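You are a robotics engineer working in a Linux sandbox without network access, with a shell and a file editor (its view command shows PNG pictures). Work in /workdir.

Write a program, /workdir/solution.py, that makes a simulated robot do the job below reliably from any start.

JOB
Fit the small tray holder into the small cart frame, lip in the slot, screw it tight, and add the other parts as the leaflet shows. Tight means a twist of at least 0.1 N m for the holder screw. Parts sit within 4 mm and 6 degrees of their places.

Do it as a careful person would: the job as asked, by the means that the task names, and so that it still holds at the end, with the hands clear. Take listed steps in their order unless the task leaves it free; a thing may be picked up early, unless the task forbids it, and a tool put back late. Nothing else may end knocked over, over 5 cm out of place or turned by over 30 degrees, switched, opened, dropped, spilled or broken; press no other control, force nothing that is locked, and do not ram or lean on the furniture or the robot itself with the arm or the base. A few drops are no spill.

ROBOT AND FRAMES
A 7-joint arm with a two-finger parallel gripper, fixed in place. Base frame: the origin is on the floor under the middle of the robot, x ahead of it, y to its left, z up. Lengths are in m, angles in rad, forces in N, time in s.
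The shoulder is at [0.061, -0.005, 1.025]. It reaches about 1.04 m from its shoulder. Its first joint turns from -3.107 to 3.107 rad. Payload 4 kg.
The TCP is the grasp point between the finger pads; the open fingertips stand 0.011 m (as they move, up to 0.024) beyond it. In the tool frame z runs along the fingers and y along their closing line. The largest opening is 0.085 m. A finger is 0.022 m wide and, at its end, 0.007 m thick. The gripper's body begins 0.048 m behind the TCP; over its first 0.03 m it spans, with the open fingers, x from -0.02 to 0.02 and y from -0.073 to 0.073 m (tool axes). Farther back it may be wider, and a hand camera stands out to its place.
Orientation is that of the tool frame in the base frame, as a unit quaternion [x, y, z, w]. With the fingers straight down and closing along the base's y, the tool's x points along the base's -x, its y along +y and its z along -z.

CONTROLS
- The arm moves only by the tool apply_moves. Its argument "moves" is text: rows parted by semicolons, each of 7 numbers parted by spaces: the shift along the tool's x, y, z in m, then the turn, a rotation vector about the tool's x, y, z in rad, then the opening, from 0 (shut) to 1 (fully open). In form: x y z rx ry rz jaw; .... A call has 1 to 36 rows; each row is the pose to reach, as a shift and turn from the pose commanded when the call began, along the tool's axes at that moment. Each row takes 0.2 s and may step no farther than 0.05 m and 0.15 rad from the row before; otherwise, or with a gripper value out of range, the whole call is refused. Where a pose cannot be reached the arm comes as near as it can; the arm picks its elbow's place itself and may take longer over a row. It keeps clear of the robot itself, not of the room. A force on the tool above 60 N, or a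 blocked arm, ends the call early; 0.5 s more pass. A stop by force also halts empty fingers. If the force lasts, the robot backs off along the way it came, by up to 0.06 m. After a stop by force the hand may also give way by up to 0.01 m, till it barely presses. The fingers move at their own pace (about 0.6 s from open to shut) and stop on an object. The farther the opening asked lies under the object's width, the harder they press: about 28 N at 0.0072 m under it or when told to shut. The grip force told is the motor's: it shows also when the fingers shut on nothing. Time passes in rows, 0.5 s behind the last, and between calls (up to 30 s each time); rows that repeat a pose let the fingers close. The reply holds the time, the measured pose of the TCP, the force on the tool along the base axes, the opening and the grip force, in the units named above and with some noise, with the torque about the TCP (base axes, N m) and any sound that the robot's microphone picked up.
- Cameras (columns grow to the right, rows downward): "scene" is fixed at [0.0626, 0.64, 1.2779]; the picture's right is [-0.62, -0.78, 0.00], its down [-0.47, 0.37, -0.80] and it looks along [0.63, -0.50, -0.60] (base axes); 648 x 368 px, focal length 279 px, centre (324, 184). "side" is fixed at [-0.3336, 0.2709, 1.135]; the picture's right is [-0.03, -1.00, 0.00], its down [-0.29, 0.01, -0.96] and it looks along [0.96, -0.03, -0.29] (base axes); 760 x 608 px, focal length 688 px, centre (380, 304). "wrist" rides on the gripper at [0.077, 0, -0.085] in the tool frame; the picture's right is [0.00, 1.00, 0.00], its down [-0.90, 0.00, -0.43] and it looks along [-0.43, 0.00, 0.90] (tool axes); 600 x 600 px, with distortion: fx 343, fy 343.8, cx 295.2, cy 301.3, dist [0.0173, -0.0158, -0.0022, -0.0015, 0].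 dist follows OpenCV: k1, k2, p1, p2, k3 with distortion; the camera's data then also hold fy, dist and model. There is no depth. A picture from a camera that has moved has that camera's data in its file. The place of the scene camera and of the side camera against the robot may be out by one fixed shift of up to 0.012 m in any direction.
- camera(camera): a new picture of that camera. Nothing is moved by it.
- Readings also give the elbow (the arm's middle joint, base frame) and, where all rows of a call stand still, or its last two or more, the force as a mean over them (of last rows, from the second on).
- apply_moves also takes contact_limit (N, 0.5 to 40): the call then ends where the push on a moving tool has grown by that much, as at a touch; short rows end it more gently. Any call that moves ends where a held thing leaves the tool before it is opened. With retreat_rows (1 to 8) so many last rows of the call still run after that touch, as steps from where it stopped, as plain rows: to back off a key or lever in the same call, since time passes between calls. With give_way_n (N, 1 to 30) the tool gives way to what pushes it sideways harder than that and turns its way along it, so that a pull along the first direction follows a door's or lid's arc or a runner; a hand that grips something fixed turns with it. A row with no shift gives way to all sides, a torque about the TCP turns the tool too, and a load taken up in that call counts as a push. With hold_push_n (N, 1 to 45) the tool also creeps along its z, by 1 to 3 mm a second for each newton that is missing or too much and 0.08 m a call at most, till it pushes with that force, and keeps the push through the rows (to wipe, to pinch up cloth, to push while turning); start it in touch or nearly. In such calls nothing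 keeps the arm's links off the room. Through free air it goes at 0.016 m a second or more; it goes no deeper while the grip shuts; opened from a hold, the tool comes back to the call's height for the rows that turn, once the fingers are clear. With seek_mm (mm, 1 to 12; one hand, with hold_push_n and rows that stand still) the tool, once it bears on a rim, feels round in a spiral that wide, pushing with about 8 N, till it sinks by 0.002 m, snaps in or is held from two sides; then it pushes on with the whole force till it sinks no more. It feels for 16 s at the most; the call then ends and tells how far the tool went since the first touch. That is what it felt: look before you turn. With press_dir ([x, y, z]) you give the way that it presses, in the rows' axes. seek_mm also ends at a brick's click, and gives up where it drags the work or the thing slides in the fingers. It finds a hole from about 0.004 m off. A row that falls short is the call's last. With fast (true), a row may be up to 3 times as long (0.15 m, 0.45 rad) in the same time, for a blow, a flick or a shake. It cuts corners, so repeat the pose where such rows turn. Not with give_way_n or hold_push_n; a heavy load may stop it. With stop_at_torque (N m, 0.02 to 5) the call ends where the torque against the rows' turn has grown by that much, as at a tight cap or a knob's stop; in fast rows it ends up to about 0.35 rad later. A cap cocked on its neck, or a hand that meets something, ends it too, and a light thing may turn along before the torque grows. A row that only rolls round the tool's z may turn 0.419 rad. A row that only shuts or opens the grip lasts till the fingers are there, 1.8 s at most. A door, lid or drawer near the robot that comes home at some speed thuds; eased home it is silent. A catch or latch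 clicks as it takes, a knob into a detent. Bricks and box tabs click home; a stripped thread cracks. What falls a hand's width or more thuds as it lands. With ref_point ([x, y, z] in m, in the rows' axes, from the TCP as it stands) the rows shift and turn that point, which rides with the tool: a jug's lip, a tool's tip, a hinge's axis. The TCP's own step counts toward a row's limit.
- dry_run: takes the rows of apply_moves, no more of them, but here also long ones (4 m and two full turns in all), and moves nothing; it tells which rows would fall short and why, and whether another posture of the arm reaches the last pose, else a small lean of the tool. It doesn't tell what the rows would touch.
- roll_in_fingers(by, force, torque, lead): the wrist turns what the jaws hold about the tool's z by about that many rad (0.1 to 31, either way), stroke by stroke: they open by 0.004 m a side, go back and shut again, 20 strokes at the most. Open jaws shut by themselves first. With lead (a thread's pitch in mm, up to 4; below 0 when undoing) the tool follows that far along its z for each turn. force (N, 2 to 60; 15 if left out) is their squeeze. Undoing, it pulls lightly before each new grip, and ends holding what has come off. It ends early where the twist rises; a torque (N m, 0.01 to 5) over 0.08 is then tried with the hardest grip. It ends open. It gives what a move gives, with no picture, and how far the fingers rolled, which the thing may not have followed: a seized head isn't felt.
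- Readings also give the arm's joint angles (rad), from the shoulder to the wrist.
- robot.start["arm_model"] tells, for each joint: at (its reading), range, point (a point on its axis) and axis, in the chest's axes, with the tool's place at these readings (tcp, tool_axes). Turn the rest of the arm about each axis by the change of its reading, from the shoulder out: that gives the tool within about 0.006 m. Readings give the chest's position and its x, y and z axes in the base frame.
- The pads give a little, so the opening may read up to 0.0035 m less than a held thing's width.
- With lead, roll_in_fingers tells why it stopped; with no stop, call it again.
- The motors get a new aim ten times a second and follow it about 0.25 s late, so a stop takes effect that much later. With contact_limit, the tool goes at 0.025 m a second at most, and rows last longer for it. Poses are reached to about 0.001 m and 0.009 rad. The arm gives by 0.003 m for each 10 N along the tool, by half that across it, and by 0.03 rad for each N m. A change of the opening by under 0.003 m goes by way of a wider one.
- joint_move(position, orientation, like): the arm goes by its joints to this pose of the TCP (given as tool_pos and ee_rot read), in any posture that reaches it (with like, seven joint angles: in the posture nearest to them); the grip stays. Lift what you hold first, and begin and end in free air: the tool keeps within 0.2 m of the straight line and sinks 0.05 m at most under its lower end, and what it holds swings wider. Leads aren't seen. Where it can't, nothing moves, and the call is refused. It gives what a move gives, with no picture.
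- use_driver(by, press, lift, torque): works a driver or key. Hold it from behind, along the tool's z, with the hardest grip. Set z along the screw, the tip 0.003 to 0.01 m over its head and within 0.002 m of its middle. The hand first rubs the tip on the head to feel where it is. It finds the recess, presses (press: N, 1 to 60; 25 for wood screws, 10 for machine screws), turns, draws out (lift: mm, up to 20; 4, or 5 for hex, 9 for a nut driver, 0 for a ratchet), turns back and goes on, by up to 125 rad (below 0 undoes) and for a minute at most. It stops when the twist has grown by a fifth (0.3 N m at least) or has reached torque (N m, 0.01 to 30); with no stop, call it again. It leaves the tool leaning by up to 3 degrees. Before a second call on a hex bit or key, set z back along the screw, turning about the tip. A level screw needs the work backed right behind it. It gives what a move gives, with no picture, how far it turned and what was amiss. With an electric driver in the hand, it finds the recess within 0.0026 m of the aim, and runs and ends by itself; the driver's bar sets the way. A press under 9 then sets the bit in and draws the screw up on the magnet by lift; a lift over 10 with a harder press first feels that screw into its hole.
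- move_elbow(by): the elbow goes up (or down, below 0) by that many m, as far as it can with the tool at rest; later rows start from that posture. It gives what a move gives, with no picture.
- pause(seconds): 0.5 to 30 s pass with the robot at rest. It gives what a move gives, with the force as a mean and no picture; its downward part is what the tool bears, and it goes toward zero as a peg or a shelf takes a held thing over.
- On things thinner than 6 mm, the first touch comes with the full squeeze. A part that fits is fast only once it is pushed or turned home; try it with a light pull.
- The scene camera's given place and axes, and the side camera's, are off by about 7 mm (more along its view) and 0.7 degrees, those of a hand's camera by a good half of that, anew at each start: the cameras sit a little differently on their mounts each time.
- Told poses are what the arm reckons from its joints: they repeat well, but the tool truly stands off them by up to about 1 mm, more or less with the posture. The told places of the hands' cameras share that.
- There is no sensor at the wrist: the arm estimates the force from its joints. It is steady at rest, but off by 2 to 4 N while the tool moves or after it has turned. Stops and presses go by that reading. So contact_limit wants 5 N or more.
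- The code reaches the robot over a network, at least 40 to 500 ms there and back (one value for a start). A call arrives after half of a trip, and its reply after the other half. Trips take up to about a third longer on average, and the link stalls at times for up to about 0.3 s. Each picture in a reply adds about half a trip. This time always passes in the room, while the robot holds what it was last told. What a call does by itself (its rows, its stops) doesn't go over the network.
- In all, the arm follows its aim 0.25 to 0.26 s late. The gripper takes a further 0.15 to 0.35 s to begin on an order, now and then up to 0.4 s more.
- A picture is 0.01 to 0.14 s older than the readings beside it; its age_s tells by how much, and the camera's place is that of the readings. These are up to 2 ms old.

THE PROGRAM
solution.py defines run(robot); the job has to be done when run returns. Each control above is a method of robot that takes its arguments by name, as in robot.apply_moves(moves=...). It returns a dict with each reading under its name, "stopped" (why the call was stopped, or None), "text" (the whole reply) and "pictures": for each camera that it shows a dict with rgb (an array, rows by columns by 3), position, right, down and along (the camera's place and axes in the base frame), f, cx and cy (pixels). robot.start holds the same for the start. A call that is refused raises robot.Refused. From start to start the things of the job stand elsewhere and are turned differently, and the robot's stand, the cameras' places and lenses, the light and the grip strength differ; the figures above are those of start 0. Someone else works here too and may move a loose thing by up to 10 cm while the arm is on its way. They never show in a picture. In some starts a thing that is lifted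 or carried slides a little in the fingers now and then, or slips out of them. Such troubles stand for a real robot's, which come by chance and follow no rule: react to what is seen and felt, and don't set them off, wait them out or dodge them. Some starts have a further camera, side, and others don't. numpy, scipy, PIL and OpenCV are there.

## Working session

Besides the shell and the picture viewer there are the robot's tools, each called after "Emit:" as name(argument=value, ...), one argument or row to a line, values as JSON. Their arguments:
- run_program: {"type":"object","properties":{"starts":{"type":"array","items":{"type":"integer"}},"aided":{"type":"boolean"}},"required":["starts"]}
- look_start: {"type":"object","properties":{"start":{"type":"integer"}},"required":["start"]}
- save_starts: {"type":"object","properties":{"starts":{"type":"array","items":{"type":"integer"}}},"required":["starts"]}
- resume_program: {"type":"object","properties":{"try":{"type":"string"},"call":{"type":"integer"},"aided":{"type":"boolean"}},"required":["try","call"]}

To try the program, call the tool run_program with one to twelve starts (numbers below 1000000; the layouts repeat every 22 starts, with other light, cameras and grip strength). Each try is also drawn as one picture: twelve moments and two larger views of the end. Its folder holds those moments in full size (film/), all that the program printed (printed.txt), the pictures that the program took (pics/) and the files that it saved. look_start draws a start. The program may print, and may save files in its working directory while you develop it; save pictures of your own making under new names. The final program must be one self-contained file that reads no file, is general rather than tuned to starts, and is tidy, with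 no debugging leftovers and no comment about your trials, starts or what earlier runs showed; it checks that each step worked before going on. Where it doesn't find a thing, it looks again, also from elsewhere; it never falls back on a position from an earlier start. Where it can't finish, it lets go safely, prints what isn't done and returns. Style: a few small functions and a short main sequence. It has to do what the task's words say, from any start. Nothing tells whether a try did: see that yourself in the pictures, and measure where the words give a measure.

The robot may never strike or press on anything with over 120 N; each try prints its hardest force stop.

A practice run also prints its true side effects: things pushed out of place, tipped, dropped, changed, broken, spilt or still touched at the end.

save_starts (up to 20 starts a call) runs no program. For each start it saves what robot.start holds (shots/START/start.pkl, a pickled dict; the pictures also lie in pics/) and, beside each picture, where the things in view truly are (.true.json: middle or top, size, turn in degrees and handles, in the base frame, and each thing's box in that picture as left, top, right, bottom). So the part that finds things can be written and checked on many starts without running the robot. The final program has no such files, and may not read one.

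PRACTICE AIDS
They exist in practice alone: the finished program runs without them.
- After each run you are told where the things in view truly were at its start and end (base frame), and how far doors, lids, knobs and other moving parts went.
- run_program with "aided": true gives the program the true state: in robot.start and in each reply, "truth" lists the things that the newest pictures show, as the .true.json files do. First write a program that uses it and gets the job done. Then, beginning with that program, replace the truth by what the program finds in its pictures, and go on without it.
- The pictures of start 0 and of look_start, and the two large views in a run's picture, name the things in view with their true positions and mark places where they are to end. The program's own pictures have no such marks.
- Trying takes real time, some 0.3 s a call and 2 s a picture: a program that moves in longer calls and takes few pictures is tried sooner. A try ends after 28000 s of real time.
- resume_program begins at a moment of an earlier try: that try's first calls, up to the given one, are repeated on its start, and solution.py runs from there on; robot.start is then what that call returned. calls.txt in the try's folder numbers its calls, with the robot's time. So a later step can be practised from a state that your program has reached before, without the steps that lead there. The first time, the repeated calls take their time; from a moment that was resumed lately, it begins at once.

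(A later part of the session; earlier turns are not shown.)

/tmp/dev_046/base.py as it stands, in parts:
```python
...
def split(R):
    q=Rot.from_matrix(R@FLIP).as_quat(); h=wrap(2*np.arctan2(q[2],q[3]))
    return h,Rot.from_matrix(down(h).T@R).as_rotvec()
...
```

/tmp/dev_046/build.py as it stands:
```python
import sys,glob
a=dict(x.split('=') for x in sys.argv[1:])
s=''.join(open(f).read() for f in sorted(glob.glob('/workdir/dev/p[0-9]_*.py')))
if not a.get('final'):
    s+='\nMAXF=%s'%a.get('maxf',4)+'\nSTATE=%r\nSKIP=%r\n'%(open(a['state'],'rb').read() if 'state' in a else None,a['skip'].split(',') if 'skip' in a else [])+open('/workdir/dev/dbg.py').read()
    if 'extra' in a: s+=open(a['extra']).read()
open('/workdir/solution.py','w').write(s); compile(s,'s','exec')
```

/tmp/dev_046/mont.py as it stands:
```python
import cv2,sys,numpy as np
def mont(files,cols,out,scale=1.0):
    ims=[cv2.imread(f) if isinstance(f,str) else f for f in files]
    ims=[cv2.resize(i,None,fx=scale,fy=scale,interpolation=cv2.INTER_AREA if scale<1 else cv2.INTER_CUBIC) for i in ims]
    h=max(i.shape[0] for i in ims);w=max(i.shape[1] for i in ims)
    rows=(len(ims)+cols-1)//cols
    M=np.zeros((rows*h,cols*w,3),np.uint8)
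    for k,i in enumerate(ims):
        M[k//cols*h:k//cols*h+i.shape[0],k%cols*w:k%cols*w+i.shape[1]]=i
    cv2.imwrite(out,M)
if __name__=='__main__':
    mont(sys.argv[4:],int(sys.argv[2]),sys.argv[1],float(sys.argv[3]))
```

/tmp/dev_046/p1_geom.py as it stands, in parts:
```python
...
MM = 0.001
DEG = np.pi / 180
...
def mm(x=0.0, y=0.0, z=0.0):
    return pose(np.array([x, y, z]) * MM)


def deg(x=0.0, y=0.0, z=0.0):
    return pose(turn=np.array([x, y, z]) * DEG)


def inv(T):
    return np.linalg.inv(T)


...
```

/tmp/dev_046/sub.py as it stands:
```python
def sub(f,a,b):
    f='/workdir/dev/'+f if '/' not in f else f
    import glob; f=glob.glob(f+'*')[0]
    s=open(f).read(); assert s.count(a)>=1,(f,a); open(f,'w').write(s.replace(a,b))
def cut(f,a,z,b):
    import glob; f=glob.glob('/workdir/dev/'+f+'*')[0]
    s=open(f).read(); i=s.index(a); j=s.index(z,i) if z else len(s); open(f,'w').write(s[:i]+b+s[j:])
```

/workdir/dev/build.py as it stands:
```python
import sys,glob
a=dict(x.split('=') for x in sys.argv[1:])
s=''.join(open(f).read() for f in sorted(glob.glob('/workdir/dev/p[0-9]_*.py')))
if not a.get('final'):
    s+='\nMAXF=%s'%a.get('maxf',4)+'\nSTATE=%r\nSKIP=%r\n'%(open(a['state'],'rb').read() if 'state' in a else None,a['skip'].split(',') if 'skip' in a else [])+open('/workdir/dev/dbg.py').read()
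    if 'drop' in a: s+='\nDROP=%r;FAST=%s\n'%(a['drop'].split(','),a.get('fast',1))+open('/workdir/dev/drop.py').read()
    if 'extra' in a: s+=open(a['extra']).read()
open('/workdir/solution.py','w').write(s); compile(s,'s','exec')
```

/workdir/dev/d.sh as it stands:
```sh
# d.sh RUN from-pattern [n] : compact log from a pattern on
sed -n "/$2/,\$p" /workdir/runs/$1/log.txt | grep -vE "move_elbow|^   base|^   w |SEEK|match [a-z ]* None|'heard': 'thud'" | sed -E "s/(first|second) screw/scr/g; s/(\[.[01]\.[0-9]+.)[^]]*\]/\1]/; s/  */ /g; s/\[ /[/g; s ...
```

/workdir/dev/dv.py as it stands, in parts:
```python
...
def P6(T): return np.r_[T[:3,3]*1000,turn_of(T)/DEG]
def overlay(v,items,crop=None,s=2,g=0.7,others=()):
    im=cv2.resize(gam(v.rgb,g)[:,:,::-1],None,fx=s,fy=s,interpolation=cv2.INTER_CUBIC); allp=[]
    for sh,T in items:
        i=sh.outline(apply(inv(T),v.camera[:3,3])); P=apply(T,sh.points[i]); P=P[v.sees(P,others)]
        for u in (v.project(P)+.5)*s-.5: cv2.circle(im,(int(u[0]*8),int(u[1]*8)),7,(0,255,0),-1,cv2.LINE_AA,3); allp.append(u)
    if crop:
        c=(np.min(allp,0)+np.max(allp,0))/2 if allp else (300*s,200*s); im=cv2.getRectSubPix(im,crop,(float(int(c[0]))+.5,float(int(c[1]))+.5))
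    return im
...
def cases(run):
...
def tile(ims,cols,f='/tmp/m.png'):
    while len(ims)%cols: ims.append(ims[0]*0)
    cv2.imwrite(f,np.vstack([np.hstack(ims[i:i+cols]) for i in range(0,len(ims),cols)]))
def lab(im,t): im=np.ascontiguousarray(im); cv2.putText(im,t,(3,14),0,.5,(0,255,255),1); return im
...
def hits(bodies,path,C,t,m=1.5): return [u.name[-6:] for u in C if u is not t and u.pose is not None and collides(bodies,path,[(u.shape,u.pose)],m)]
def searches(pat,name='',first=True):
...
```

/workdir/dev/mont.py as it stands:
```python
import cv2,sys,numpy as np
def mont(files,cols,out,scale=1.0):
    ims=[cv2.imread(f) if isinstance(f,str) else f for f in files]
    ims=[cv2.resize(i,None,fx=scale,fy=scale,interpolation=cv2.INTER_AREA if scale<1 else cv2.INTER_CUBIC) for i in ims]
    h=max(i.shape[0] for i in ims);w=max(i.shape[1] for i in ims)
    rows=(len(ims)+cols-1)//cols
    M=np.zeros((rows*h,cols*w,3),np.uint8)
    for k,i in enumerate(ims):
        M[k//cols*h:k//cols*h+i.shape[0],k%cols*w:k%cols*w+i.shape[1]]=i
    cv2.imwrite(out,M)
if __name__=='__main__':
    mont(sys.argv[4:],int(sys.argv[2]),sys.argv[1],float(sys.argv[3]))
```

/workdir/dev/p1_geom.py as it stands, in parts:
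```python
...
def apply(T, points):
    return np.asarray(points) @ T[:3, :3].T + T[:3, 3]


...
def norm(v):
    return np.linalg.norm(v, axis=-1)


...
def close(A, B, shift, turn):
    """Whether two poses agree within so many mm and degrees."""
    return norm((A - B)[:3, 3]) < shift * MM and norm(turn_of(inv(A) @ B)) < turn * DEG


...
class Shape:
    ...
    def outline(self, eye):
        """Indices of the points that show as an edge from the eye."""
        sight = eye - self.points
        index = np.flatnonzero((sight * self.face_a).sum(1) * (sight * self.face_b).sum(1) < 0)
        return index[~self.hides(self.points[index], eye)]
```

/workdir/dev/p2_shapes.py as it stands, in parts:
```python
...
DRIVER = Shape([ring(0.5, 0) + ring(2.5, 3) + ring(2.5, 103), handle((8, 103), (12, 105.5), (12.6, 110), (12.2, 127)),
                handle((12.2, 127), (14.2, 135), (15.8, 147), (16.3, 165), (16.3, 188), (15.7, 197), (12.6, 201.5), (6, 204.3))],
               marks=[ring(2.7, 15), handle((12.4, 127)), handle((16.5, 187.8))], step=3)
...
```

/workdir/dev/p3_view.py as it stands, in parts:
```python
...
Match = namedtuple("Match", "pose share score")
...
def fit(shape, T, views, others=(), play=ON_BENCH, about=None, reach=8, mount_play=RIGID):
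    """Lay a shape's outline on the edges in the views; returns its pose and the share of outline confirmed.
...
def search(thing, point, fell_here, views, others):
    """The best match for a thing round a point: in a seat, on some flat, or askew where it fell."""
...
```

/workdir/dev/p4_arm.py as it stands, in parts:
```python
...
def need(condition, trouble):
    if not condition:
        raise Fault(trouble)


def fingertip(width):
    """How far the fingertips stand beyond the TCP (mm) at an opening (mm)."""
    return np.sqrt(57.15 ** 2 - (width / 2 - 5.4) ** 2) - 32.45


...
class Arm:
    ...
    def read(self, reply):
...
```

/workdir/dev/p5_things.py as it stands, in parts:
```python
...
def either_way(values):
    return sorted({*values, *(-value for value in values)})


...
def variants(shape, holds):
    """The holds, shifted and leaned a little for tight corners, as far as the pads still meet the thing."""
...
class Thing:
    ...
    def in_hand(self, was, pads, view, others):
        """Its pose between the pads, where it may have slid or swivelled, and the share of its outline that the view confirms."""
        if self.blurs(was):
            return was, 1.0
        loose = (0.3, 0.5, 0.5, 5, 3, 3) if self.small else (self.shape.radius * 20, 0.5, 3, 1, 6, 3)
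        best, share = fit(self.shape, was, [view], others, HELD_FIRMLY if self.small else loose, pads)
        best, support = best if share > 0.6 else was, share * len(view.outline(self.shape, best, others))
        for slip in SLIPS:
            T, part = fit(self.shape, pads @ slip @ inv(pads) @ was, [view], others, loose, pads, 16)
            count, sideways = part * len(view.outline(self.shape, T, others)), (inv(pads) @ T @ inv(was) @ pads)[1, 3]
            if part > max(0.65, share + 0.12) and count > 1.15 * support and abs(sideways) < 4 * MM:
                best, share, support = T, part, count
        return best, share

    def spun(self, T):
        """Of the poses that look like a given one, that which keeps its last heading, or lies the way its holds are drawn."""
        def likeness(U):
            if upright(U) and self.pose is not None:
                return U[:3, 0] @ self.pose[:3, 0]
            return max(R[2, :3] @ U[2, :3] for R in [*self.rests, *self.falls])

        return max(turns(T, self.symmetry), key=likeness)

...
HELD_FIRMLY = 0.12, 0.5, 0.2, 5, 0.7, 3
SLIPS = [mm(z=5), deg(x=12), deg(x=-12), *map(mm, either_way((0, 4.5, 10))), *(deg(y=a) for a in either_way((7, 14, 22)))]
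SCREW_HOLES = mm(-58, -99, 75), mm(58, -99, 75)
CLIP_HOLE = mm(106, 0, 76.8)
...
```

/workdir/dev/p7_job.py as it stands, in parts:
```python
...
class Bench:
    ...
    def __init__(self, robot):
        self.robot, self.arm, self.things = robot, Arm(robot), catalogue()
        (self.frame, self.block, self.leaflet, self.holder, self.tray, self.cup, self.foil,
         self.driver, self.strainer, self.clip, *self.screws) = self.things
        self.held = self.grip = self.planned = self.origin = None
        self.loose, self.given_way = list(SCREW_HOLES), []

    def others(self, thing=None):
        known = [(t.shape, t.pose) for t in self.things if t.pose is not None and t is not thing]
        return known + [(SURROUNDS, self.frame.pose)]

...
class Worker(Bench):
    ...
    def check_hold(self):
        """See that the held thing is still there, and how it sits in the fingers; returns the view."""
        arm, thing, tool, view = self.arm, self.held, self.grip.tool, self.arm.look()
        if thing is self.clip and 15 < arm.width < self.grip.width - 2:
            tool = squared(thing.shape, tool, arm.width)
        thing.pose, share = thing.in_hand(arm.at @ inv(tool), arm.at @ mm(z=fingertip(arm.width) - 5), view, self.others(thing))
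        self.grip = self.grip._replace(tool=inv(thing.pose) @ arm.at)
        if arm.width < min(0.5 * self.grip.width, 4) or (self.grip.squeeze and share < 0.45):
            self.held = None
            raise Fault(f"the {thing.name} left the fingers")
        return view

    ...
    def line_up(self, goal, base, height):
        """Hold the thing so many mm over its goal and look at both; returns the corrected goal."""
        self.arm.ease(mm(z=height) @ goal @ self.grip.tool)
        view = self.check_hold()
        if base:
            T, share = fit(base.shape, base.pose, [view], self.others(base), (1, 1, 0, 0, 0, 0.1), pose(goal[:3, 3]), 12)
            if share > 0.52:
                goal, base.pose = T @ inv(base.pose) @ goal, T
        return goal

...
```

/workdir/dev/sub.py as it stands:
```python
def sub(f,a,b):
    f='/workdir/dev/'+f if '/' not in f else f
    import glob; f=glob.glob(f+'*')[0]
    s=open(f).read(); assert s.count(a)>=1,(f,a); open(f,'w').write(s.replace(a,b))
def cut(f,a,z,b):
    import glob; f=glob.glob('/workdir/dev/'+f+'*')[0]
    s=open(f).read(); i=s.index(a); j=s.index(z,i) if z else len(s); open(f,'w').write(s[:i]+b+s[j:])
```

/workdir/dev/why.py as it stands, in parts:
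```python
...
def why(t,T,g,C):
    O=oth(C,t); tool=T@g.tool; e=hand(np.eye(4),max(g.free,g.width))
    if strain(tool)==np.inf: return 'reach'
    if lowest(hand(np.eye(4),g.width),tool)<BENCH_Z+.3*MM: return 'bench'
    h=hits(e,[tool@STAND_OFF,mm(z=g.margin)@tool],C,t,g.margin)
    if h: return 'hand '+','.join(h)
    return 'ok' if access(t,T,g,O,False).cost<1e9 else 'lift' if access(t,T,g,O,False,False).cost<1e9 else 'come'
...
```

```bash
cd /workdir && python dev/build.py maxf=20 && cat dev/hv.py && cat dev/dv.py && cat dev/dbg.py
```

```text
exec(open('/workdir/dev/dv.py').read())
import collections
E=collections.defaultdict(list)
for r in sorted(glob.glob('/workdir/runs/'+sys.argv[1]))[int(sys.argv[2])::2]:
    r=r.split('/')[-1]
    for c in cases(r):
        if c.kind!='hold' or c.width<3: continue
        key={'first screw':'r screw','second screw':'r screw','screwdriver':'driver'}.get(c.name,c.name)
        L=[t for t in c.truth or [] if key in t['name'] and norm(t['centre']-apply(c.T,c.shape.middle))<.03]
        if not L: continue
        T,s=c.thing.in_hand(c.T,c.at@mm(z=fingertip(c.width)-5),c.view(),c.others); d=(L[0]['centre']-apply(T,c.shape.middle))*1000@c.at[:3,:3]
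        if key=='driver': d=d@c.at[:3,:3].T@T[:3,:3]; d[:2]*=1-4.3/norm(d[:2])
        E[key].append(norm(d[:2]))
        if norm(d[:2])>2.2 or s<.6: print(r[-2:],c.n,key,'%.2f'%s,d.round(1),end='; ')
print({k:(len(v),round(float(np.mean(v)),1)) for k,v in E.items()})
import sys,glob,json,pickle,time; sys.path.insert(0,'/workdir/dev')
from util import load,save,gam
from mont import mont
for _f in sorted(glob.glob('/workdir/dev/p[0-9]*_*.py')): exec(compile(open(_f).read(),_f,'exec'))
np.set_printoptions(suppress=True,precision=2,linewidth=170)
def P6(T): return np.r_[T[:3,3]*1000,turn_of(T)/DEG]
def overlay(v,items,crop=None,s=2,g=0.7,others=()):
    im=cv2.resize(gam(v.rgb,g)[:,:,::-1],None,fx=s,fy=s,interpolation=cv2.INTER_CUBIC); allp=[]
    for sh,T in items:
        i=sh.outline(apply(inv(T),v.camera[:3,3])); P=apply(T,sh.points[i]); P=P[v.sees(P,others)]
        for u in (v.project(P)+.5)*s-.5: cv2.circle(im,(int(u[0]*8),int(u[1]*8)),7,(0,255,0),-1,cv2.LINE_AA,3); allp.append(u)
    if crop:
        c=(np.min(allp,0)+np.max(allp,0))/2 if allp else (300*s,200*s); im=cv2.getRectSubPix(im,crop,(float(int(c[0]))+.5,float(int(c[1]))+.5))
    return im
def edge_report(sh,T,views,minn=12,others=()):
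    G={}
    for v in views:
        pts,ac,fo,st=v.edges(sh,T,3,others); px=v.project(apply(T,pts)); miss=((fo-px)*ac).sum(1)
        push=np.stack([((v.project(apply(T,pts+e*1e-5))-px)*ac).sum(1)/1e-2 for e in np.eye(3)],1)
        for p,a,m,s in zip(pts,push,miss,st):
            t=sh.tangents[norm(sh.points-p).argmin()]
            if abs(t).max()<0.9999 or s<0.04: continue
            k=tuple('*' if abs(t[i])>.5 else '%.1f'%(p[i]*1000) for i in range(3)); G.setdefault(k,[]).append(np.r_[a,m])
    for k in sorted(G):
        A=np.array(G[k])
        if len(A)<minn: continue
        w=np.ones(len(A))
        for _ in range(6):
            H=(A[:,:3].T*w)@A[:,:3]+np.eye(3)*0.01*len(A); x=np.linalg.solve(H,(A[:,:3].T*w)@A[:,3]); w=1/(1+((A[:,3]-A[:,:3]@x)/.5)**2)
        print('   %-22s n=%d'%(','.join(k),len(A)),x.round(1),end='\n')
from truth import *
from types import SimpleNamespace as NS
CAM=np.array([[0,-.903,-.43,.077],[1,0,0,0],[0,-.43,.903,-.085],[0,0,0,1]])
def vload(f,M,w=85):
    v=View(load(f),M); v.tool=v.told@inv(CAM); v.blockers=hand(v.tool,w)[:1]; return v
def wpics(run): return sorted(glob.glob('/workdir/runs/%s/pics/*wrist.png'%run),key=lambda f:int(f.split('/')[-1].split('_')[0]))
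def cases(run):
    run=glob.glob('/workdir/runs/'+run)[0]
    cams=[int(l.split()[0]) for l in open(run+'/calls.txt') if l.split()[-1]=='camera'][::-1]; P=wpics(run.split('/')[-1])[::-1]; C=catalogue(); out=[]
    for c in pickle.load(open(glob.glob(run+'/**/cases.pkl',recursive=True)[0],'rb')):
        c=NS(**c)
        if c.n not in cams or c.kind=='search': continue
        c.file=P[cams.index(c.n)]; c.run=run.split('/')[-1]; i=[t.name for t in C].index(c.name); c.thing=C[i]; c.shape=C[i].shape
        c.T=c.poses[i] if c.kind=='confirm' else c.at@inv(c.tool); c.F=c.poses[0]
        c.others=[(t.shape,T) for t,T in zip(C,c.poses) if T is not None and t is not C[i]]+[(SURROUNDS,c.F)]
        c.view=lambda c=c: View(load(c.file),c.mount.copy(),hand(c.at,c.width)[:1]); out.append(c)
    return out
def tile(ims,cols,f='/tmp/m.png'):
    while len(ims)%cols: ims.append(ims[0]*0)
    cv2.imwrite(f,np.vstack([np.hstack(ims[i:i+cols]) for i in range(0,len(ims),cols)]))
def lab(im,t): im=np.ascontiguousarray(im); cv2.putText(im,t,(3,14),0,.5,(0,255,255),1); return im
def pics(run,ns,M,w=85):
    run=glob.glob('/workdir/runs/'+run)[0].split('/')[-1]
    cams=[int(l.split()[0]) for l in open('/workdir/runs/%s/calls.txt'%run) if l.split()[-1]=='camera'][::-1]; P=wpics(run)[::-1]
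    return [vload(P[cams.index(n)],M,w) for n in ns if n in cams]
def state(run,k=1): return pickle.load(open(sorted(glob.glob('/workdir/runs/%s/state_*.pkl'%run))[k],'rb'))
def world(run,k=-1):
    c=pickle.load(open('/workdir/runs/%s/cases.pkl'%run,'rb'))[k]; C=catalogue()
    for t,T in zip(C,c['poses']): t.pose=T
    return C
def oth(C,t): return [(u.shape,u.pose) for u in C if u is not t and u.pose is not None]+[(SURROUNDS,C[0].pose)]
def hits(bodies,path,C,t,m=1.5): return [u.name[-6:] for u in C if u is not t and u.pose is not None and collides(bodies,path,[(u.shape,u.pose)],m)]
def searches(pat,name='',first=True):
    out=[]
    for run in sorted(glob.glob('/workdir/runs/'+pat)):
        run=run.split('/')[-1]; C=catalogue(); seen=[]
        for c in pickle.load(open('/workdir/runs/%s/cases.pkl'%run,'rb')):
            c=NS(**c)
            if c.kind!='search' or not c.fell or name not in c.name: continue
            i=[t.name for t in C].index(c.name); c.C=catalogue(); c.run=run; c.thing=c.C[i]; c.shape=c.thing.shape; c.F=c.poses[0]
            for t,T in zip(c.C,c.poses): t.pose=T
            c.thing.seats=c.seats; key={'first screw':'r screw','second screw':'r screw','screwdriver':'driver'}.get(c.name,c.name)
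            L=[t for t in c.truth or [] if key in t['name']]
            if key=='r screw': o=c.C[21-i]; L=[t for t in L if o.pose is None or norm(t['centre']-o.middle())>.008]
            c.tr=L[0] if L else None; c.p=np.array(c.tr['centre']) if L else None
            if first and any(n==c.name and (p is None and c.p is None or p is not None and c.p is not None and norm(p-c.p)<.002) for n,p in seen): continue
            seen.append((c.name,c.p)); c.others=oth(c.C,c.thing)[:-1]; c.views=lambda c=c: pics(c.run,range(c.n0+1,c.n+1),c.mount.copy()); c.tag='%s@%d'%(run[1:3]+'_'+run[9:],c.n); out.append(c)
    return out
def spot(v,p,size=(240,200),s=4):
    u=v.project(p); im=cv2.getRectSubPix(gam(v.rgb,.7)[:,:,::-1],(int(size[0]/s),int(size[1]/s)),(float(u[0]),float(u[1]))); return cv2.resize(im,size,interpolation=cv2.INTER_CUBIC)


# ---- dev only
import pickle,time,traceback,sys,os
np.set_printoptions(suppress=True,precision=1,linewidth=200)
W=None; LAST={}
def P6(T): return np.r_[T[:3,3]*1000,turn_of(T)/DEG]
def FP(T):
    U=inv(W.frame.pose)@T; return '%s y%.0f t%.1f'%((U[:3,3]*1000).round(1),np.arctan2(U[1,0],U[0,0])/DEG if abs(U[2,2])>.5 else np.arctan2(U[1,2],U[0,2])/DEG,np.arccos(min(1,abs(U[2,2])))/DEG)
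class Spy:
    def __init__(s,r): s.r=r; s.n=0; s.start=r.start; s.Refused=r.Refused
    def __getattr__(s,k):
        def f(**kw):
            try: o=getattr(s.r,k)(**kw)
            except s.Refused as e: print('  @%d REFUSED'%s.n,k,e); FAULTS.append('@%d refused %s'%(s.n,k)); raise
            s.n+=1; LAST.update(o); LAST['n']=s.n
            if k in('roll_in_fingers','use_driver','move_elbow') or o.get('stopped') or 'seek_mm' in kw or any('sound' in q or 'heard' in q for q in o):
                print('    @%d'%s.n,k,(apply(inv(W.frame.pose),o['tool_pos'])*1000).round(1) if 'tool_pos' in o and W.frame.pose is not None else '',o.get('ft_force'),o.get('grip_width'),{q:(v[:150 if k!='apply_moves' or q!='stopped' else 60] if isinstance(v,str) else v) for q,v in o.items() if v is not None and 'in row' not in q and q not in ('text','truth','pictures','elbow','chest axes','chest position','joint angles','ee_rot',"joints allow a turn about the tool's z of",'tool_pos','ft_force','wrist_torque','grip_width','gripper_force','mean force','stops so far','clock')})
            return o
        return f
def truth(th):
    key={'first screw':'r screw','second screw':'r screw','screwdriver':'driver'}.get(th.name,th.name)
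    c=apply(th.pose,th.shape.middle); L=[t for t in LAST.get('truth',[]) if key in t['name']]
    if not L: return ''
    t=min(L,key=lambda t:norm(t['centre']-c)); return 'TRUE d%s t%d'%(((t['centre']-c)@W.frame.pose[:3,:3]*1000).round(1),t['tilt'])
_fit=fit
def fit(*a,**k):
    r=_fit(*a,**k); LAST.setdefault('shares',[]).append(r); return r
def wrap_(cls,name,after=None,before=None):
    f=getattr(cls,name)
    def g(s,*a,**k):
        b=before(s,*a,**k) if before else None
        try: r=None; r=f(s,*a,**k); return r
        finally:
            if after: after(s,b,r,*a,**k)
    setattr(cls,name,g)
wrap_(Bench,'confirm',lambda s,b,r,th,*a,**k:print('   @%d confirm'%LAST['n'],th.name,'%.2f'%LAST['shares'][-1][1],'moved',P6(inv(b)@LAST['shares'][-1][0]),FP(th.pose),truth(th)),lambda s,th,*a,**k:th.pose)
def _h(s,b,r,*a,**k):
    th,g=b; print('   @%d hold'%LAST['n'],th.name,'w%.1f'%s.arm.width,['%.2f'%q[1] for q in LAST['shares'][1:]],P6(g.tool@inv(s.grip.tool)),truth(th))
def _hb(s,*a,**k): LAST['shares']=[(np.eye(4),0)]; return s.held,s.grip
wrap_(Worker,'check_hold',_h,_hb)
wrap_(Worker,'pick',lambda s,b,r,*a,**k:print('   w %.1f f %.1f'%(s.arm.width,LAST['gripper_force'])),lambda s,th,g,*a,**k:print('  @%d pick'%LAST.get('n',0),th.name,FP(th.pose),'roll/lean',(polar(th.pose@g.tool)[3:]/DEG).round(),'w',g.width))
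wrap_(Worker,'approach',lambda s,b,r,*a,**k:print('  @%d over'%LAST['n'],FP(r[0]),'roll/lean',(polar(r[0]@s.grip.tool)[3:]/DEG).round()) if r else 0)
wrap_(Worker,'release',None,lambda s,goal,*a,**k:print('   release at',FP(s.arm.at@inv(s.grip.tool))))
wrap_(Bench,'seek',lambda s,b,r,th:print('  @%d SEEK'%LAST['n'],th.name,FP(th.pose) if th.pose is not None else None))
def _stop(s,th):
    if len(FAULTS)>=MAXF: raise RuntimeError('dev stop')
wrap_(Bench,'seek',None,_stop)
wrap_(Bench,'take_stock',lambda s,b,r:print(' F',P6(s.frame.pose),'M',P6(s.arm.mount)) if s.frame.pose is not None else 0)
CASES=[]
def case(kind,s,th): CASES.append(dict(kind=kind,n=LAST['n'],name=th.name,mount=s.arm.mount.copy(),at=s.arm.at,width=s.arm.width,poses=[t.pose for t in s.things],truth=LAST.get('truth'),tool=s.grip.tool if s.grip else None))
wrap_(Bench,'confirm',None,lambda s,th,*a,**k:(case('confirm',s,th),CASES[-1].update(n=LAST['n']+1)))
wrap_(Worker,'line_up',lambda s,b,r,goal,base,h:print('   base %.2f'%LAST['shares'][-1][1],P6(inv(goal)@r)[:2]) if base and r is not None else 0)
wrap_(Worker,'check_hold',None,lambda s,*a,**k:(case('hold',s,s.held),CASES[-1].update(n=LAST['n']+1)))
_bm=best_match
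def best_match(th,found,*a):
    found=sorted(found,key=lambda m:-m[1]**2*m[2]); m=_bm(th,found,*a); alt=[r for r in found if not m or norm((r[0]-m[0])[:3,3])>.02]
    if m or alt: print('   match',th.name,FP(m[0])+' %.2f/%.2f'%m[1:] if m else None,'alt %s %.2f/%.2f'%(FP(alt[0][0]),*alt[0][1:3]) if alt else '',truth(NS(name=th.name,shape=th.shape,pose=m[0])) if m and len(a[0])<4 else '')
    return m
from types import SimpleNamespace as NS
_se=search
def search(th,p,f,V,O):
    r=_se(th,p,f,V,O); case('search',W,th); CASES[-1].update(n0=CAMS[-len(V)]-1,point=p,fell=f,seats=th.seats,match=r and tuple(r)); return r
CAMS=[]
wrap_(Arm,'look',lambda s,b,r:CAMS.append(LAST['n']))
_F=Fault.__init__
FAULTS=[]
def _fi(s,*a): _F(s,*a); print('  @%d FAULT'%LAST.get('n',0),*a,(np.round(LAST['joint angles'],2).tolist(),LAST.get('text','')[:300]) if 'reach' in str(a[0]) else ''); FAULTS.append('@%d %s'%(LAST.get('n',0),str(a[0])[:60]))
Fault.__init__=_fi
_steps=steps; _run=run
def steps(w):
    global W; W=w; L=_steps(w)
    if STATE:
        st=pickle.loads(STATE); w.arm.mount[:]=st['mount']; w.arm.opening=min(85,w.arm.width); w.robot.n=st['n']
        for t,d in zip(w.things,st['things']): t.__dict__.update(d)
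        w.__dict__.update(st['extra'])
        L=L[[n for n,_ in L].index(st['step']):]
    def mk(n,f):
        def g():
            print('== %s @%d t=%.0f cpu=%.0f'%(n,w.robot.n,LAST.get('clock',0),time.process_time()))
            pickle.dump(dict(step=n,n=w.robot.n,mount=w.arm.mount,things=[{k:v for k,v in t.__dict__.items() if k in('pose','seated','home','seats')} for t in w.things],extra={}),open('state_%03d.pkl'%w.robot.n,'wb'))
            f()
        return g
    return [(n,mk(n,f)) for n,f in L if not any(k in n for k in SKIP)]
def run(robot):
    import contextlib
    with open('log.txt','w') as f, contextlib.redirect_stdout(f): run2(robot)
    print('END calls',LAST['n'],RESULT or FAULTS)
RESULT=[]
def run2(robot):
    if 'tool_pos' not in robot.start: robot.start.update(robot.pause(seconds=.5))
    try: _run(Spy(robot))
    except Exception: print('\n'.join(l for l in traceback.format_exc().splitlines() if '^' not in l and ' in g' not in l and 'r=None' not in l)[-350:]); FAULTS.append('CRASH')
    pickle.dump(CASES,open('cases.pkl','wb')); print('END calls',LAST['n'],'cpu %.0f'%time.process_time(),FAULTS)
```

```bash
cd /workdir && cat > dev/hv3.py <<'E'
exec(open('/workdir/dev/dv.py').read())
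E=[];S=[]
for r in sorted(glob.glob('/workdir/runs/'+sys.argv[1]))[int(sys.argv[2])::2]:
    r=r.split('/')[-1]
    try: CS=cases(r)
    except Exception: continue
    for c in CS:
        if c.kind!='hold' or c.width<3 or c.name!='screwdriver': continue
        L=[t for t in c.truth or [] if 'driver' in t['name'] and norm(t['centre']-apply(c.T,c.shape.middle))<.06]
        if not L: continue
        T,s=c.thing.in_hand(c.T,c.at@mm(z=fingertip(c.width)-5),c.view(),c.others); d=(L[0]['centre']-apply(T,c.shape.middle))*1000@T[:3,:3]
        d[:2]*=1-4.3/norm(d[:2]); E.append(d); S.append(s)
        if norm(d[:2])>2.2 or s<.65 or abs(d[2])>4: print(r[1:3],r[9:],c.n,'ax' if c.tool[2,2]<-.9 else 'side','%.2f'%s,d.round(1),'w%.1f'%c.width)
print(len(E),np.mean(E,0),np.std(E,0),np.percentile(S,(5,25,50)))
E
(python dev/hv3.py '05[014]_*' 0 > /tmp/a0 2>&1 &  python dev/hv3.py '05[014]_*' 1 > /tmp/a1 2>&1; wait); cat /tmp/a0 /tmp/a1
```

```text
50 58 176 side 0.61 [0.7 0.  0.4] w32.1
50 58 200 ax 0.74 [ 2.2 -1.2 -4.3] w32.1
50 58 203 ax 0.81 [ 1.2 -0.1 -4.2] w32.1
51 81 312 side 0.80 [ 2.3  0.5 -0.9] w32.9
54 73 326 ax 0.67 [-2.5  0.  -6. ] w31.8
54 78 292 side 0.81 [ 2.4  1.  -1.9] w32.0
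54 91 316 ax 0.78 [-1.6 -2.6 -9.9] w31.9
54 91 358 ax 0.39 [ -9.2   2.6 -18.2] w31.9
54 91 360 ax 0.46 [ -8.8   2.8 -17.7] w31.9
54 91 365 ax 0.33 [  3.4   8.2 -24.3] w30.4
54 91 367 ax 0.39 [ -6.6   9.  -27.4] w26.0
241 [ 0.36  0.11 -0.72] [1.24 0.87 3.  ] [0.74 0.85 0.89]
50 62 301 side 0.87 [ 2.3  0.5 -0.9] w31.8
50 62 303 side 0.83 [ 2.4 -0.5 -0. ] w31.8
50 68 239 side 0.89 [ 2.4 -0.3  0.9] w33.6
50 68 297 side 0.83 [ 2.2  0.4 -0.1] w32.4
54 72 255 ax 0.83 [2.3 0.  0.1] w31.9
54 77 360 side 0.96 [-3.8  0.1  3.2] w31.4
54 77 362 ax 0.98 [-2.8 -0.   2.5] w31.4
227 [ 0.48 -0.01 -0.04] [0.8  0.19 0.7 ] [0.83 0.87 0.91]
```

```bash
cd /workdir && cat > /tmp/t.py <<'E'
exec(open('/workdir/dev/dv.py').read())
ims=[]
for c in cases('054_start91'):
    if c.kind=='hold' and c.n in (316,358,360,365,367):
        L=[t for t in c.truth if 'driver' in t['name']]; v=c.view(); pads=c.at@mm(z=fingertip(c.width)-5); R=[]
        for z,a,x in product((0,6,12,18,24),(0,-7,7,-14,14),(0,-5,5)):
            T,p=fit(c.shape,pads@mm(x,0,z)@deg(y=a)@inv(pads)@c.T,[v],c.others,(c.shape.radius*20,.5,3,1,6,3),pads,16)
            d=(L[0]['centre']-apply(T,c.shape.middle))*1000@T[:3,:3]; d[:2]*=1-4.3/norm(d[:2]); R.append((p*len(v.outline(c.shape,T,c.others)),p,z,a,x,d,T))
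        R.sort(key=lambda r:-r[1]); print(c.n,L[0]['tilt'],P6(c.tool))
        for r in R[:3]: print('   ',int(r[0]),'%.2f'%r[1],r[2:5],r[5].round(1),P6(inv(pads)@r[6]@inv(c.T)@pads).round())
        ims.append(lab(overlay(v,[(c.shape,R[0][6])],(400,600),1.5),str(c.n)))
tile(ims,5)
E
python /tmp/t.py; sh dev/d.sh 054_start91 '@30[0-9] ' 50 150
```

```text
316 88 [ -0.05  -0.   180.13   0.   180.     0.  ]
    171 0.92 (18, 0, 5) [ 1.6 -0.7  0.2] [ 0.  0. 16. -0. -1. -0.]
    171 0.92 (24, 0, 0) [ 1.5 -0.7  0.4] [ 0.  0. 16. -0. -1.  0.]
    170 0.92 (12, 0, -5) [ 1.5 -0.7  0.4] [ 0.  0. 16. -0. -1.  0.]
358 80 [ -0.08  -0.   179.32   0.   180.     0.  ]
    164 0.89 (18, 7, 0) [1.2 0.2 0.1] [ 3.  1. 19. -3.  7.  1.]
    164 0.89 (12, 7, 5) [ 1.3  0.2 -0.1] [ 3.  1. 19. -3.  7.  1.]
    164 0.89 (18, 7, 5) [ 1.2  0.2 -0. ] [ 3.  1. 19. -3.  7.  1.]
360 79 [  -0.08   -0.    179.32   -0.   -180.     -0.  ]
    165 0.89 (12, 7, 5) [ 1.8 -0.1  0.4] [ 3.  1. 19. -3.  7.  1.]
    165 0.89 (18, 7, -5) [ 1.5 -0.1  0.6] [ 3.  1. 19. -3.  7.  1.]
    164 0.89 (24, 7, 5) [ 1.7 -0.1  0.5] [ 3.  1. 19. -3.  7.  1.]
365 92 [  -0.08   -0.    179.32   -0.   -180.     -0.  ]
    76 0.51 (6, -14, 0) [-12.   10.6 -18.5] [  3.  -1.   5.   1. -16.   4.]
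    85 0.50 (12, 14, 0) [ 14.7   7.  -11.8] [ 2.  1. 11. -2. 10.  3.]
    88 0.50 (0, 7, 5) [ 17.5   8.7 -24. ] [ 8.  0. -1. -1.  6.  1.]
367 80 [ -0.08  -0.   179.32   0.   180.     0.  ]
    83 0.55 (18, -14, 5) [-19.    7.2  -5.1] [  1.   2.  19.   0. -12.   6.]
    81 0.53 (12, -14, 5) [-19.    6.9  -5.5] [  1.   2.  19.   0. -12.   7.]
    81 0.52 (24, -14, 0) [-19.1   7.5  -4.3] [  1.   2.  20.   0. -12.   5.]
 @305 confirm screwdriver 0.91 [107 0 -0] y-143 t1 TRUE d[2 0 -0] t88
 @306 pick screwdriver [107 0 -0] y-143 t1 [-30 -0 -1] w 33
 @309 confirm screwdriver 0.92 [106 1 -0] y-143 t1 TRUE d[3 -0 -0] t88
 @316 hold screwdriver w31 [0.65] [-1 1 -5 0 -0 0] TRUE d[0 -1 -9] t88
 @318 hold screwdriver w31 [0.76] [3 -0 -9 0 -0 -0] TRUE d[2 1 -0] t87
 @320 use_driver [56 -100 283] [-0.2,] 0.0319 {stopped: the twist has grown, turned: 1.92}
 @324 hold screwdriver w31 [0.97] [4 1 0 0 -1 -0] TRUE d[0 2 0] t89
 @324 FAULT the screwdriver sits askew in the fingers 
 @325 hold screwdriver w31 [0.98] [0 0 -0 0 -0 0] TRUE d[0 3 0] t89
 @329 hold screwdriver w31 [0.86] [0 -0 0 0 -0 0] TRUE d[3 1 -0] t88
 @331 hold screwdriver w31 [0.89] [-0 0 0 -0 0 -0] TRUE d[3 1 -0] t88
 @331 over [106 0 -0] y-143 t1 [-30 1 2]
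 @333 hold screwdriver w31 [0.93] [0 -0 0 0 -0 0] TRUE d[3 1 -1] t88
 release at [106 -0 0] y-143 t1.0
 @339 confirm screwdriver 0.83 [108 1 -0] y-145 t0 TRUE d[2 0 -0] t88
 match screwdriver [106 0 -0] y-143 t1 0.85/0.60 alt [194 -234 4] y-173 t86 0.33/0.27 TRUE d[3 0 -0] t88
 match screwdriver [106 0 -0] y-143 t1 0.85/0.60 alt [194 -234 4] y-173 t86 0.33/0.27 TRUE d[3 0 -0] t88
 @348 pick screwdriver [106 0 -0] y-143 t1 [-30 0 -1] w 33
 @351 confirm screwdriver 0.93 [107 2 -0] y-142 t0 TRUE d[3 0 -0] t88
 @358 hold screwdriver w31 [0.39] [0 0 0 0 -0 0] TRUE d[3 13 -18] t80
 @360 hold screwdriver w31 [0.46] [-0 -0 0 -0 0 0] TRUE d[4 12 -17] t79
 @362 use_driver [-47 -92 203] [0.6, -2.8, 4] 0.0307 {stopped: the bit has found no recess, turned: 0.0}
 @365 hold screwdriver w30 [0.33] [-0 -0 0 -0 0 -0] TRUE d[-5 10 -25] t92
 @367 hold screwdriver w26 [0.39] [-0 0 0 -0 -0 0] TRUE d[12 9 -27] t80
 @369 use_driver [-33 -102 193] [-0.4,] 0.0228 {stopped: the work gives way under the push, turned: 1.449}
 @371 hold screwdriver w21 [0.33] [-0 0 -0 0 -0 0] TRUE d[67 -5 -32] t67
 @373 hold screwdriver w21 [0.34] [57 -3 7 -0 -21 -0] TRUE d[77 24 0] t77
 @375 use_driver [-30 -42 192] [1.3, 0.3, -1] 0 {stopped: the held thing left the tool; the commanded pose is now the measured one, turned: 0.0}
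 @377 FAULT the screwdriver left the fingers 
 @377 hold screwdriver w0 [0.30] [0 0 0 -0 -0 0] TRUE d[96 29 -136] t90
 match screwdriver [108 -127 4] y128 t86 0.69/0.38 alt [-13 41 4] y-50 t86 0.53/0.38 TRUE d[-3 14 52] t90
 match screwdriver [108 -127 4] y128 t86 0.69/0.38 alt [-13 41 4] y-50 t86 0.53/0.38 TRUE d[-3 14 52] t90
 @387 FAULT the hand cannot get at the screwdriver 
 match grease cup [198 -153 0] y-75 t0 0.99/0.67 TRUE d[-0] t0
 match grease cup [198 -153 0] y-75 t0 0.99/0.67 TRUE d[-0] t0
 @395 pick grease cup [198 -153 0] y105 t0 [-33 -0 -0] w 67
 @399 confirm grease cup 0.06 [198 -153 0] y105 t0 TRUE d[47 54 0] t0
 @399 FAULT the grease cup is not where it was 
 match grease cup [246 -97 0] y-78 t0 1.00/0.70 TRUE d[-0] t0
 match grease cup [246 -97 0] y-78 t0 1.00/0.70 TRUE d[-0] t0
 @408 pick grease cup [246 -97 0] y102 t0 [-37 -0 0] w 67
 @412 confirm grease cup 0.97 [246 -97 0] y101 t0 TRUE d[-0 -1 0] t0
 @419 hold grease cup w74 [0.95] [0 -0 2 -0 -0 0] TRUE d[-0 -0 -0] t0
 @419 over [246 -152 0] y132 t0 [-3 -0 -0]
 @421 hold grease cup w74 [0.94] [-0 0 -0 0 0 0] TRUE d[-0 -0 0] t0
 release at [245 -152 0] y131 t0.0
 @426 confirm grease cup 0.97 [245 -151 0] y131 t0 TRUE d[0 -1 0] t0
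 match grease cup [245 -151 0] y131 t0 1.00/0.71 TRUE d[-0] t0
 match grease cup [245 -151 0] y131 t0 1.00/0.71 TRUE d[-0] t0
 match screwdriver [93 -99 117] y-66 t56 0.76/0.30 alt [98 -124 4] y126 t86 0.39/0.35 TRUE d[3 1 1] t90
```

View /tmp/m.png

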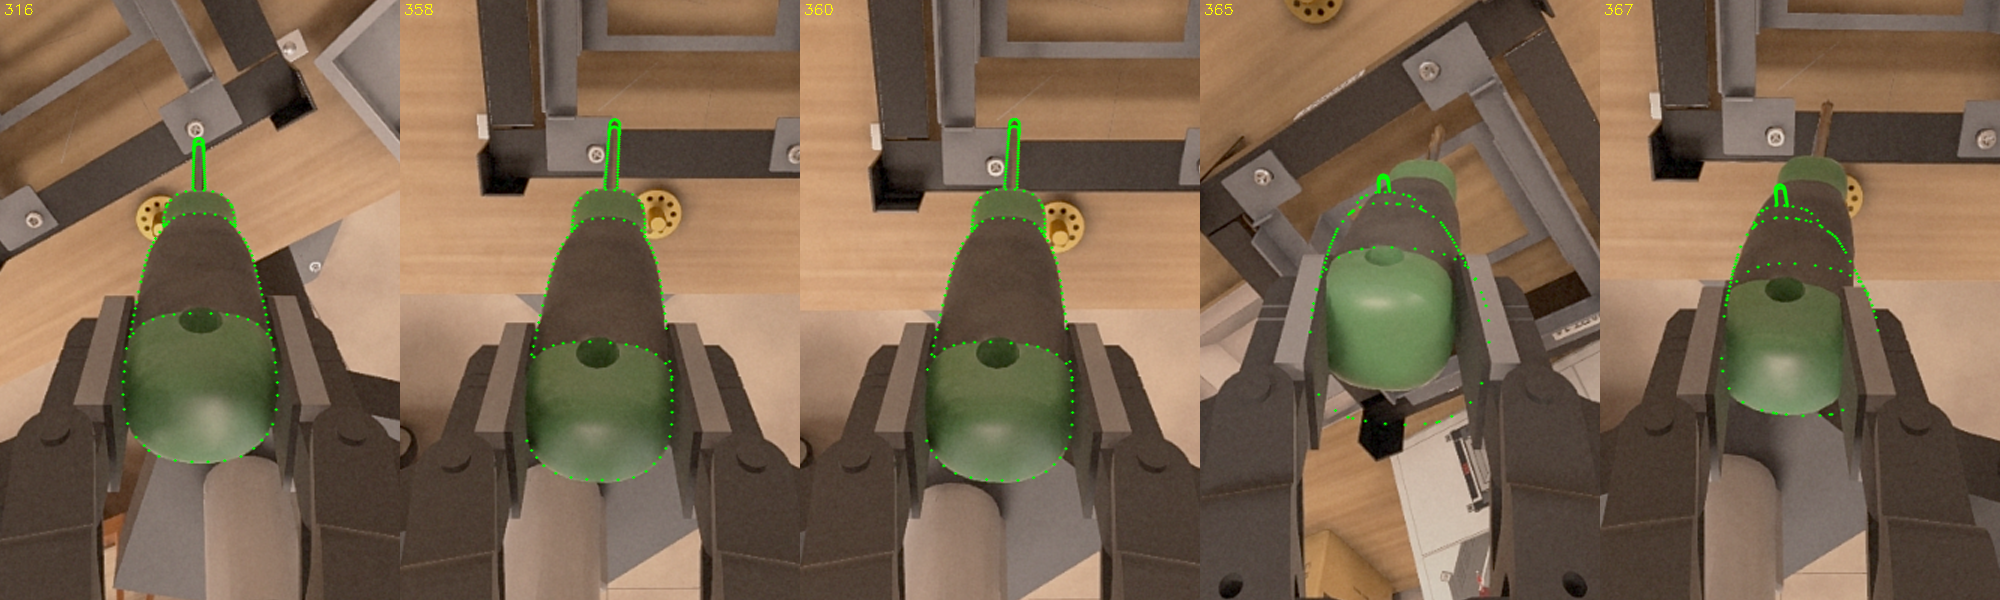

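```bash
cd /workdir && cat > /tmp/e.py <<'E'
exec(open('/workdir/dev/sub.py').read())
cut('p5','        best, share = fit(self.shape, was, [view], others, HELD_FIRMLY','    def spun','''        T, share = fit(self.shape, was, [view], others, HELD_FIRMLY if self.small else loose, pads)
        T = T if share > 0.6 else was
        found = [Match(T, share, 1.15 * share * len(view.outline(self.shape, T, others)))]
        for slip in SLIPS + LONG_SLIPS * (self.shape is DRIVER):
            T, part = fit(self.shape, pads @ slip @ inv(pads) @ was, [view], others, loose, pads, 16)
            if part > max(0.65, share + 0.12) and abs((inv(pads) @ T @ inv(was) @ pads)[1, 3]) < 4 * MM:
                found.append(Match(T, part, part * len(view.outline(self.shape, T, others))))
        return max(found, key=lambda match: match.score)[:2]

''')
sub('p5','SCREW_HOLES = ','LONG_SLIPS = [mm(z=15) @ deg(y=a) for a in either_way((0, 7, 14))]\nSCREW_HOLES = ')
sub('p7','self.held = self.grip = self.planned = self.origin = None','self.held = self.grip = self.planned = self.origin = self.share = None')
sub('p7','''        thing.pose, share = thing.in_hand(arm.at @ inv(tool), arm.at @ mm(z=fingertip(arm.width) - 5), view, self.others(thing))
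''','''        pads = arm.at @ mm(z=fingertip(arm.width) - 5)
        thing.pose, self.share = thing.in_hand(arm.at @ inv(tool), pads, view, self.others(thing))
''')
sub('p7','(self.grip.squeeze and share < 0.45)','(self.grip.squeeze and self.share < 0.45)')
cut('p7','''            self.check_hold()
            need(close(self.grip.tool, self.planned.tool, 10, 30)''','            ready = ','''            self.check_hold()
            head = self.line_up(head, self.frame, 11)
            need(self.share > 0.55 and close(self.grip.tool, self.planned.tool, 18, 30) and self.grip.tool[2, 2] < -np.cos(4 * DEG),
                 "the screwdriver sits askew in the fingers")
''')
E
python /tmp/e.py; (python dev/hv.py '05[014]_*' 0 > /tmp/a0 2>&1 &  python dev/hv.py '05[014]_*' 1 > /tmp/a1 2>&1; wait); cat /tmp/a0 /tmp/a1; cat dev/why.py
```

```text
58 92 r screw 0.99 [ 3.  -0.3 -1.7]; 58 200 driver 0.74 [ 2.2 -1.2 -4.3]; 69 182 r screw 1.00 [-6.5 -0.1 -6.2]; 69 184 r screw 1.00 [-5.8  0.5 -6.8]; 75 71 hose clip 0.92 [ 1.7 -2.7 -0.5]; 75 73 hose clip 0.93 [ 2.5 -2.5 -1.1]; 81 312 driver 0.80 [ 2.3  0.5 -0.9]; 71 451 hose clip 0.97 [ 1.8 -1.4 -1.6]; 73 326 driver 0.67 [-2.5  0.  -6. ]; 73 424 foil insert 0.81 [1.3 3.2 0.4]; 78 292 driver 0.81 [ 2.4  1.  -1.9]; 78 413 hose clip 0.94 [ 2.1 -1.3 -1.5]; 78 434 hose clip 0.92 [-1.9 -1.1  1.2]; 91 79 r screw 0.88 [-2.6  0.3  0.2]; 91 365 driver 0.33 [  3.4   8.2 -24.3]; {'hose clip': (45, 1.2), 'r screw': (100, 1.1), 'tray holder': (32, 0.8), 'driver': (240, 0.8), 'grease cup': (34, 0.8), 'foil insert': (21, 1.0), 'drip tray': (23, 0.9), 'strainer': (32, 1.0)}
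62 301 driver 0.87 [ 2.3  0.5 -0.9]; 62 303 driver 0.83 [ 2.4 -0.5 -0. ]; 62 426 hose clip 0.42 [-12.1  -2.8  -3.7]; 62 429 hose clip 0.66 [-3.9 -3.1  3.4]; 62 431 hose clip 0.70 [-3.6 -3.9  2.8]; 62 439 hose clip 0.88 [ 3.1 -0.1  6.1]; 62 447 hose clip 0.87 [2.3 0.7 1.3]; 62 455 hose clip 0.87 [3.7 0.8 0.9]; 68 239 driver 0.89 [ 2.4 -0.3  0.9]; 68 297 driver 0.83 [ 2.2  0.4 -0.1]; 68 391 foil insert 0.66 [16.3 -0.1  5.4]; 68 393 foil insert 0.58 [15.8  0.7  5.1]; 90 487 strainer 0.95 [-1.  -2.2  1.3]; 11 75 r screw 0.98 [-2.5 -0.8  2. ]; 11 131 r screw 0.76 [-2.2 -1.5  0.8]; 11 134 r screw 0.84 [ 0.1 -4.6  1.1]; 11 136 r screw 0.71 [11.5 -2.2  3. ]; 11 143 r screw 0.63 [17.2 -1.5 -1.1]; 72 255 driver 0.83 [2.3 0.  0.1]; 77 360 driver 0.96 [-3.8  0.1  3.2]; 77 362 driver 0.98 [-2.8 -0.   2.5]; 97 54 hose clip 0.90 [ 2.  -1.4 -0.7]; 97 161 r screw 0.96 [ 2.2 -1.1 -1.3]; {'r screw': (92, 1.4), 'tray holder': (34, 0.8), 'driver': (227, 0.7), 'grease cup': (42, 0.9), 'foil insert': (28, 2.1), 'drip tray': (31, 0.8), 'strainer': (55, 1.0), 'hose clip': (51, 1.5)}
exec(open('/workdir/dev/dv.py').read())
import collections
def why(t,T,g,C):
    O=oth(C,t); tool=T@g.tool; e=hand(np.eye(4),max(g.free,g.width))
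    if strain(tool)==np.inf: return 'reach'
    if lowest(hand(np.eye(4),g.width),tool)<BENCH_Z+.3*MM: return 'bench'
    h=hits(e,[tool@STAND_OFF,mm(z=g.margin)@tool],C,t,g.margin)
    if h: return 'hand '+','.join(h)
    return 'ok' if access(t,T,g,O,False).cost<1e9 else 'lift' if access(t,T,g,O,False,False).cost<1e9 else 'come'
for r in ('051_start83','051_start89','051_start75'):
    c=searches(r,first=False)[-1]; t=c.thing; t.pose=t.spun(c.match[0]); print(c.tag,P6(inv(c.F)@t.pose),apply(inv(c.F),c.p)*1000,hits([(t.shape,t.pose)],[np.eye(4)]*2,c.C,t,0))
    G={'grips':t.grips,'var':list(variants(t.shape,t.grips)),'drags':t.drags}
    if t.parking is not None: G.update(all=t.rough_grips(c.F,*FROM_ALL_SIDES),wall=t.rough_grips(c.F,*ALONG_A_WALL))
    for k,v in G.items(): print('  ',k,dict(collections.Counter(why(t,t.pose,g,c.C) for g in v)))
```

```bash
cd /workdir && cat > /tmp/t.py <<'E'
exec(open('/workdir/dev/why.py').read().split('for r in')[0])
ims=[]; ST=[]
for r,n in (('054_start91',383),('050_start65',279),('047_start2',0),('049_start44',0)):
  for c in searches(r,'driver'):
    if n and c.n!=n: continue
    t=c.thing; V=c.views(); m=search(t,c.point,True,V,c.others)
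    if not m: print(c.tag,None); continue
    t.pose=t.spun(m.pose); print(c.tag,(apply(inv(c.F)@t.pose,[(0,0,0),(0,0,.204)])*1000).round().tolist(),'%.2f'%m.share,hits([(t.shape,t.pose)],[np.eye(4)]*2,c.C,t,1))
    for k,v in {'grips':t.grips,'var':list(variants(t.shape,t.grips))}.items(): print('  ',k,dict(collections.Counter(why(t,t.pose,g,c.C) for g in v)))
    ims.append(lab(overlay(V[min(1,len(V)-1)],[(t.shape,t.pose)],(450,450),1.3),c.tag)); ST.append((c.tag,[u.pose for u in c.C]))
tile(ims,4); pickle.dump(ST,open('/tmp/drv.pkl','wb'))
E
python /tmp/t.py
```

```text
54_91@383 [[92.0, -100.0, 121.0], [-16.0, 30.0, 6.0]] 0.84 []
   grips {'hand frame,holder': 5, 'reach': 8, 'ok': 4, 'hand holder': 6, 'hand frame,holder, screw': 1}
   var {'hand frame,holder': 29, 'reach': 48, 'hand holder': 43, 'ok': 18, 'lift': 3, 'hand frame,holder, screw': 3}
50_65@279 [[-118.0, -94.0, 111.0], [21.0, -199.0, 5.0]] 0.94 []
   grips {'ok': 8, 'reach': 8, 'hand frame': 7, 'hand frame,holder': 1}
   var {'ok': 44, 'reach': 45, 'bench': 3, 'hand frame': 48, 'hand frame,holder, screw': 1, 'hand frame,holder': 3}
47_2@267 [[-458.0, 43.0, 5.0], [-634.0, -61.0, 16.0]] 0.95 []
   grips {'ok': 20, 'bench': 4}
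   var {'ok': 96, 'bench': 42, 'reach': 6}
47_2@310 [[44.0, -20.0, 0.0], [143.0, 9.0, 176.0]] 0.76 ['frame', 'holder']
   grips {'lift': 14, 'reach': 10}
   var {'lift': 84, 'reach': 60}
49_44@185 [[-538.0, 57.0, 5.0], [-350.0, -23.0, 16.0]] 0.95 []
   grips {'ok': 13, 'bench': 1, 'reach': 10}
   var {'ok': 67, 'bench': 16, 'reach': 60, 'come': 1}
49_44@263 [[46.0, -0.0, 0.0], [142.0, -6.0, 180.0]] 0.84 ['holder']
   grips {'lift': 14, 'reach': 10}
   var {'lift': 78, 'reach': 66}
```

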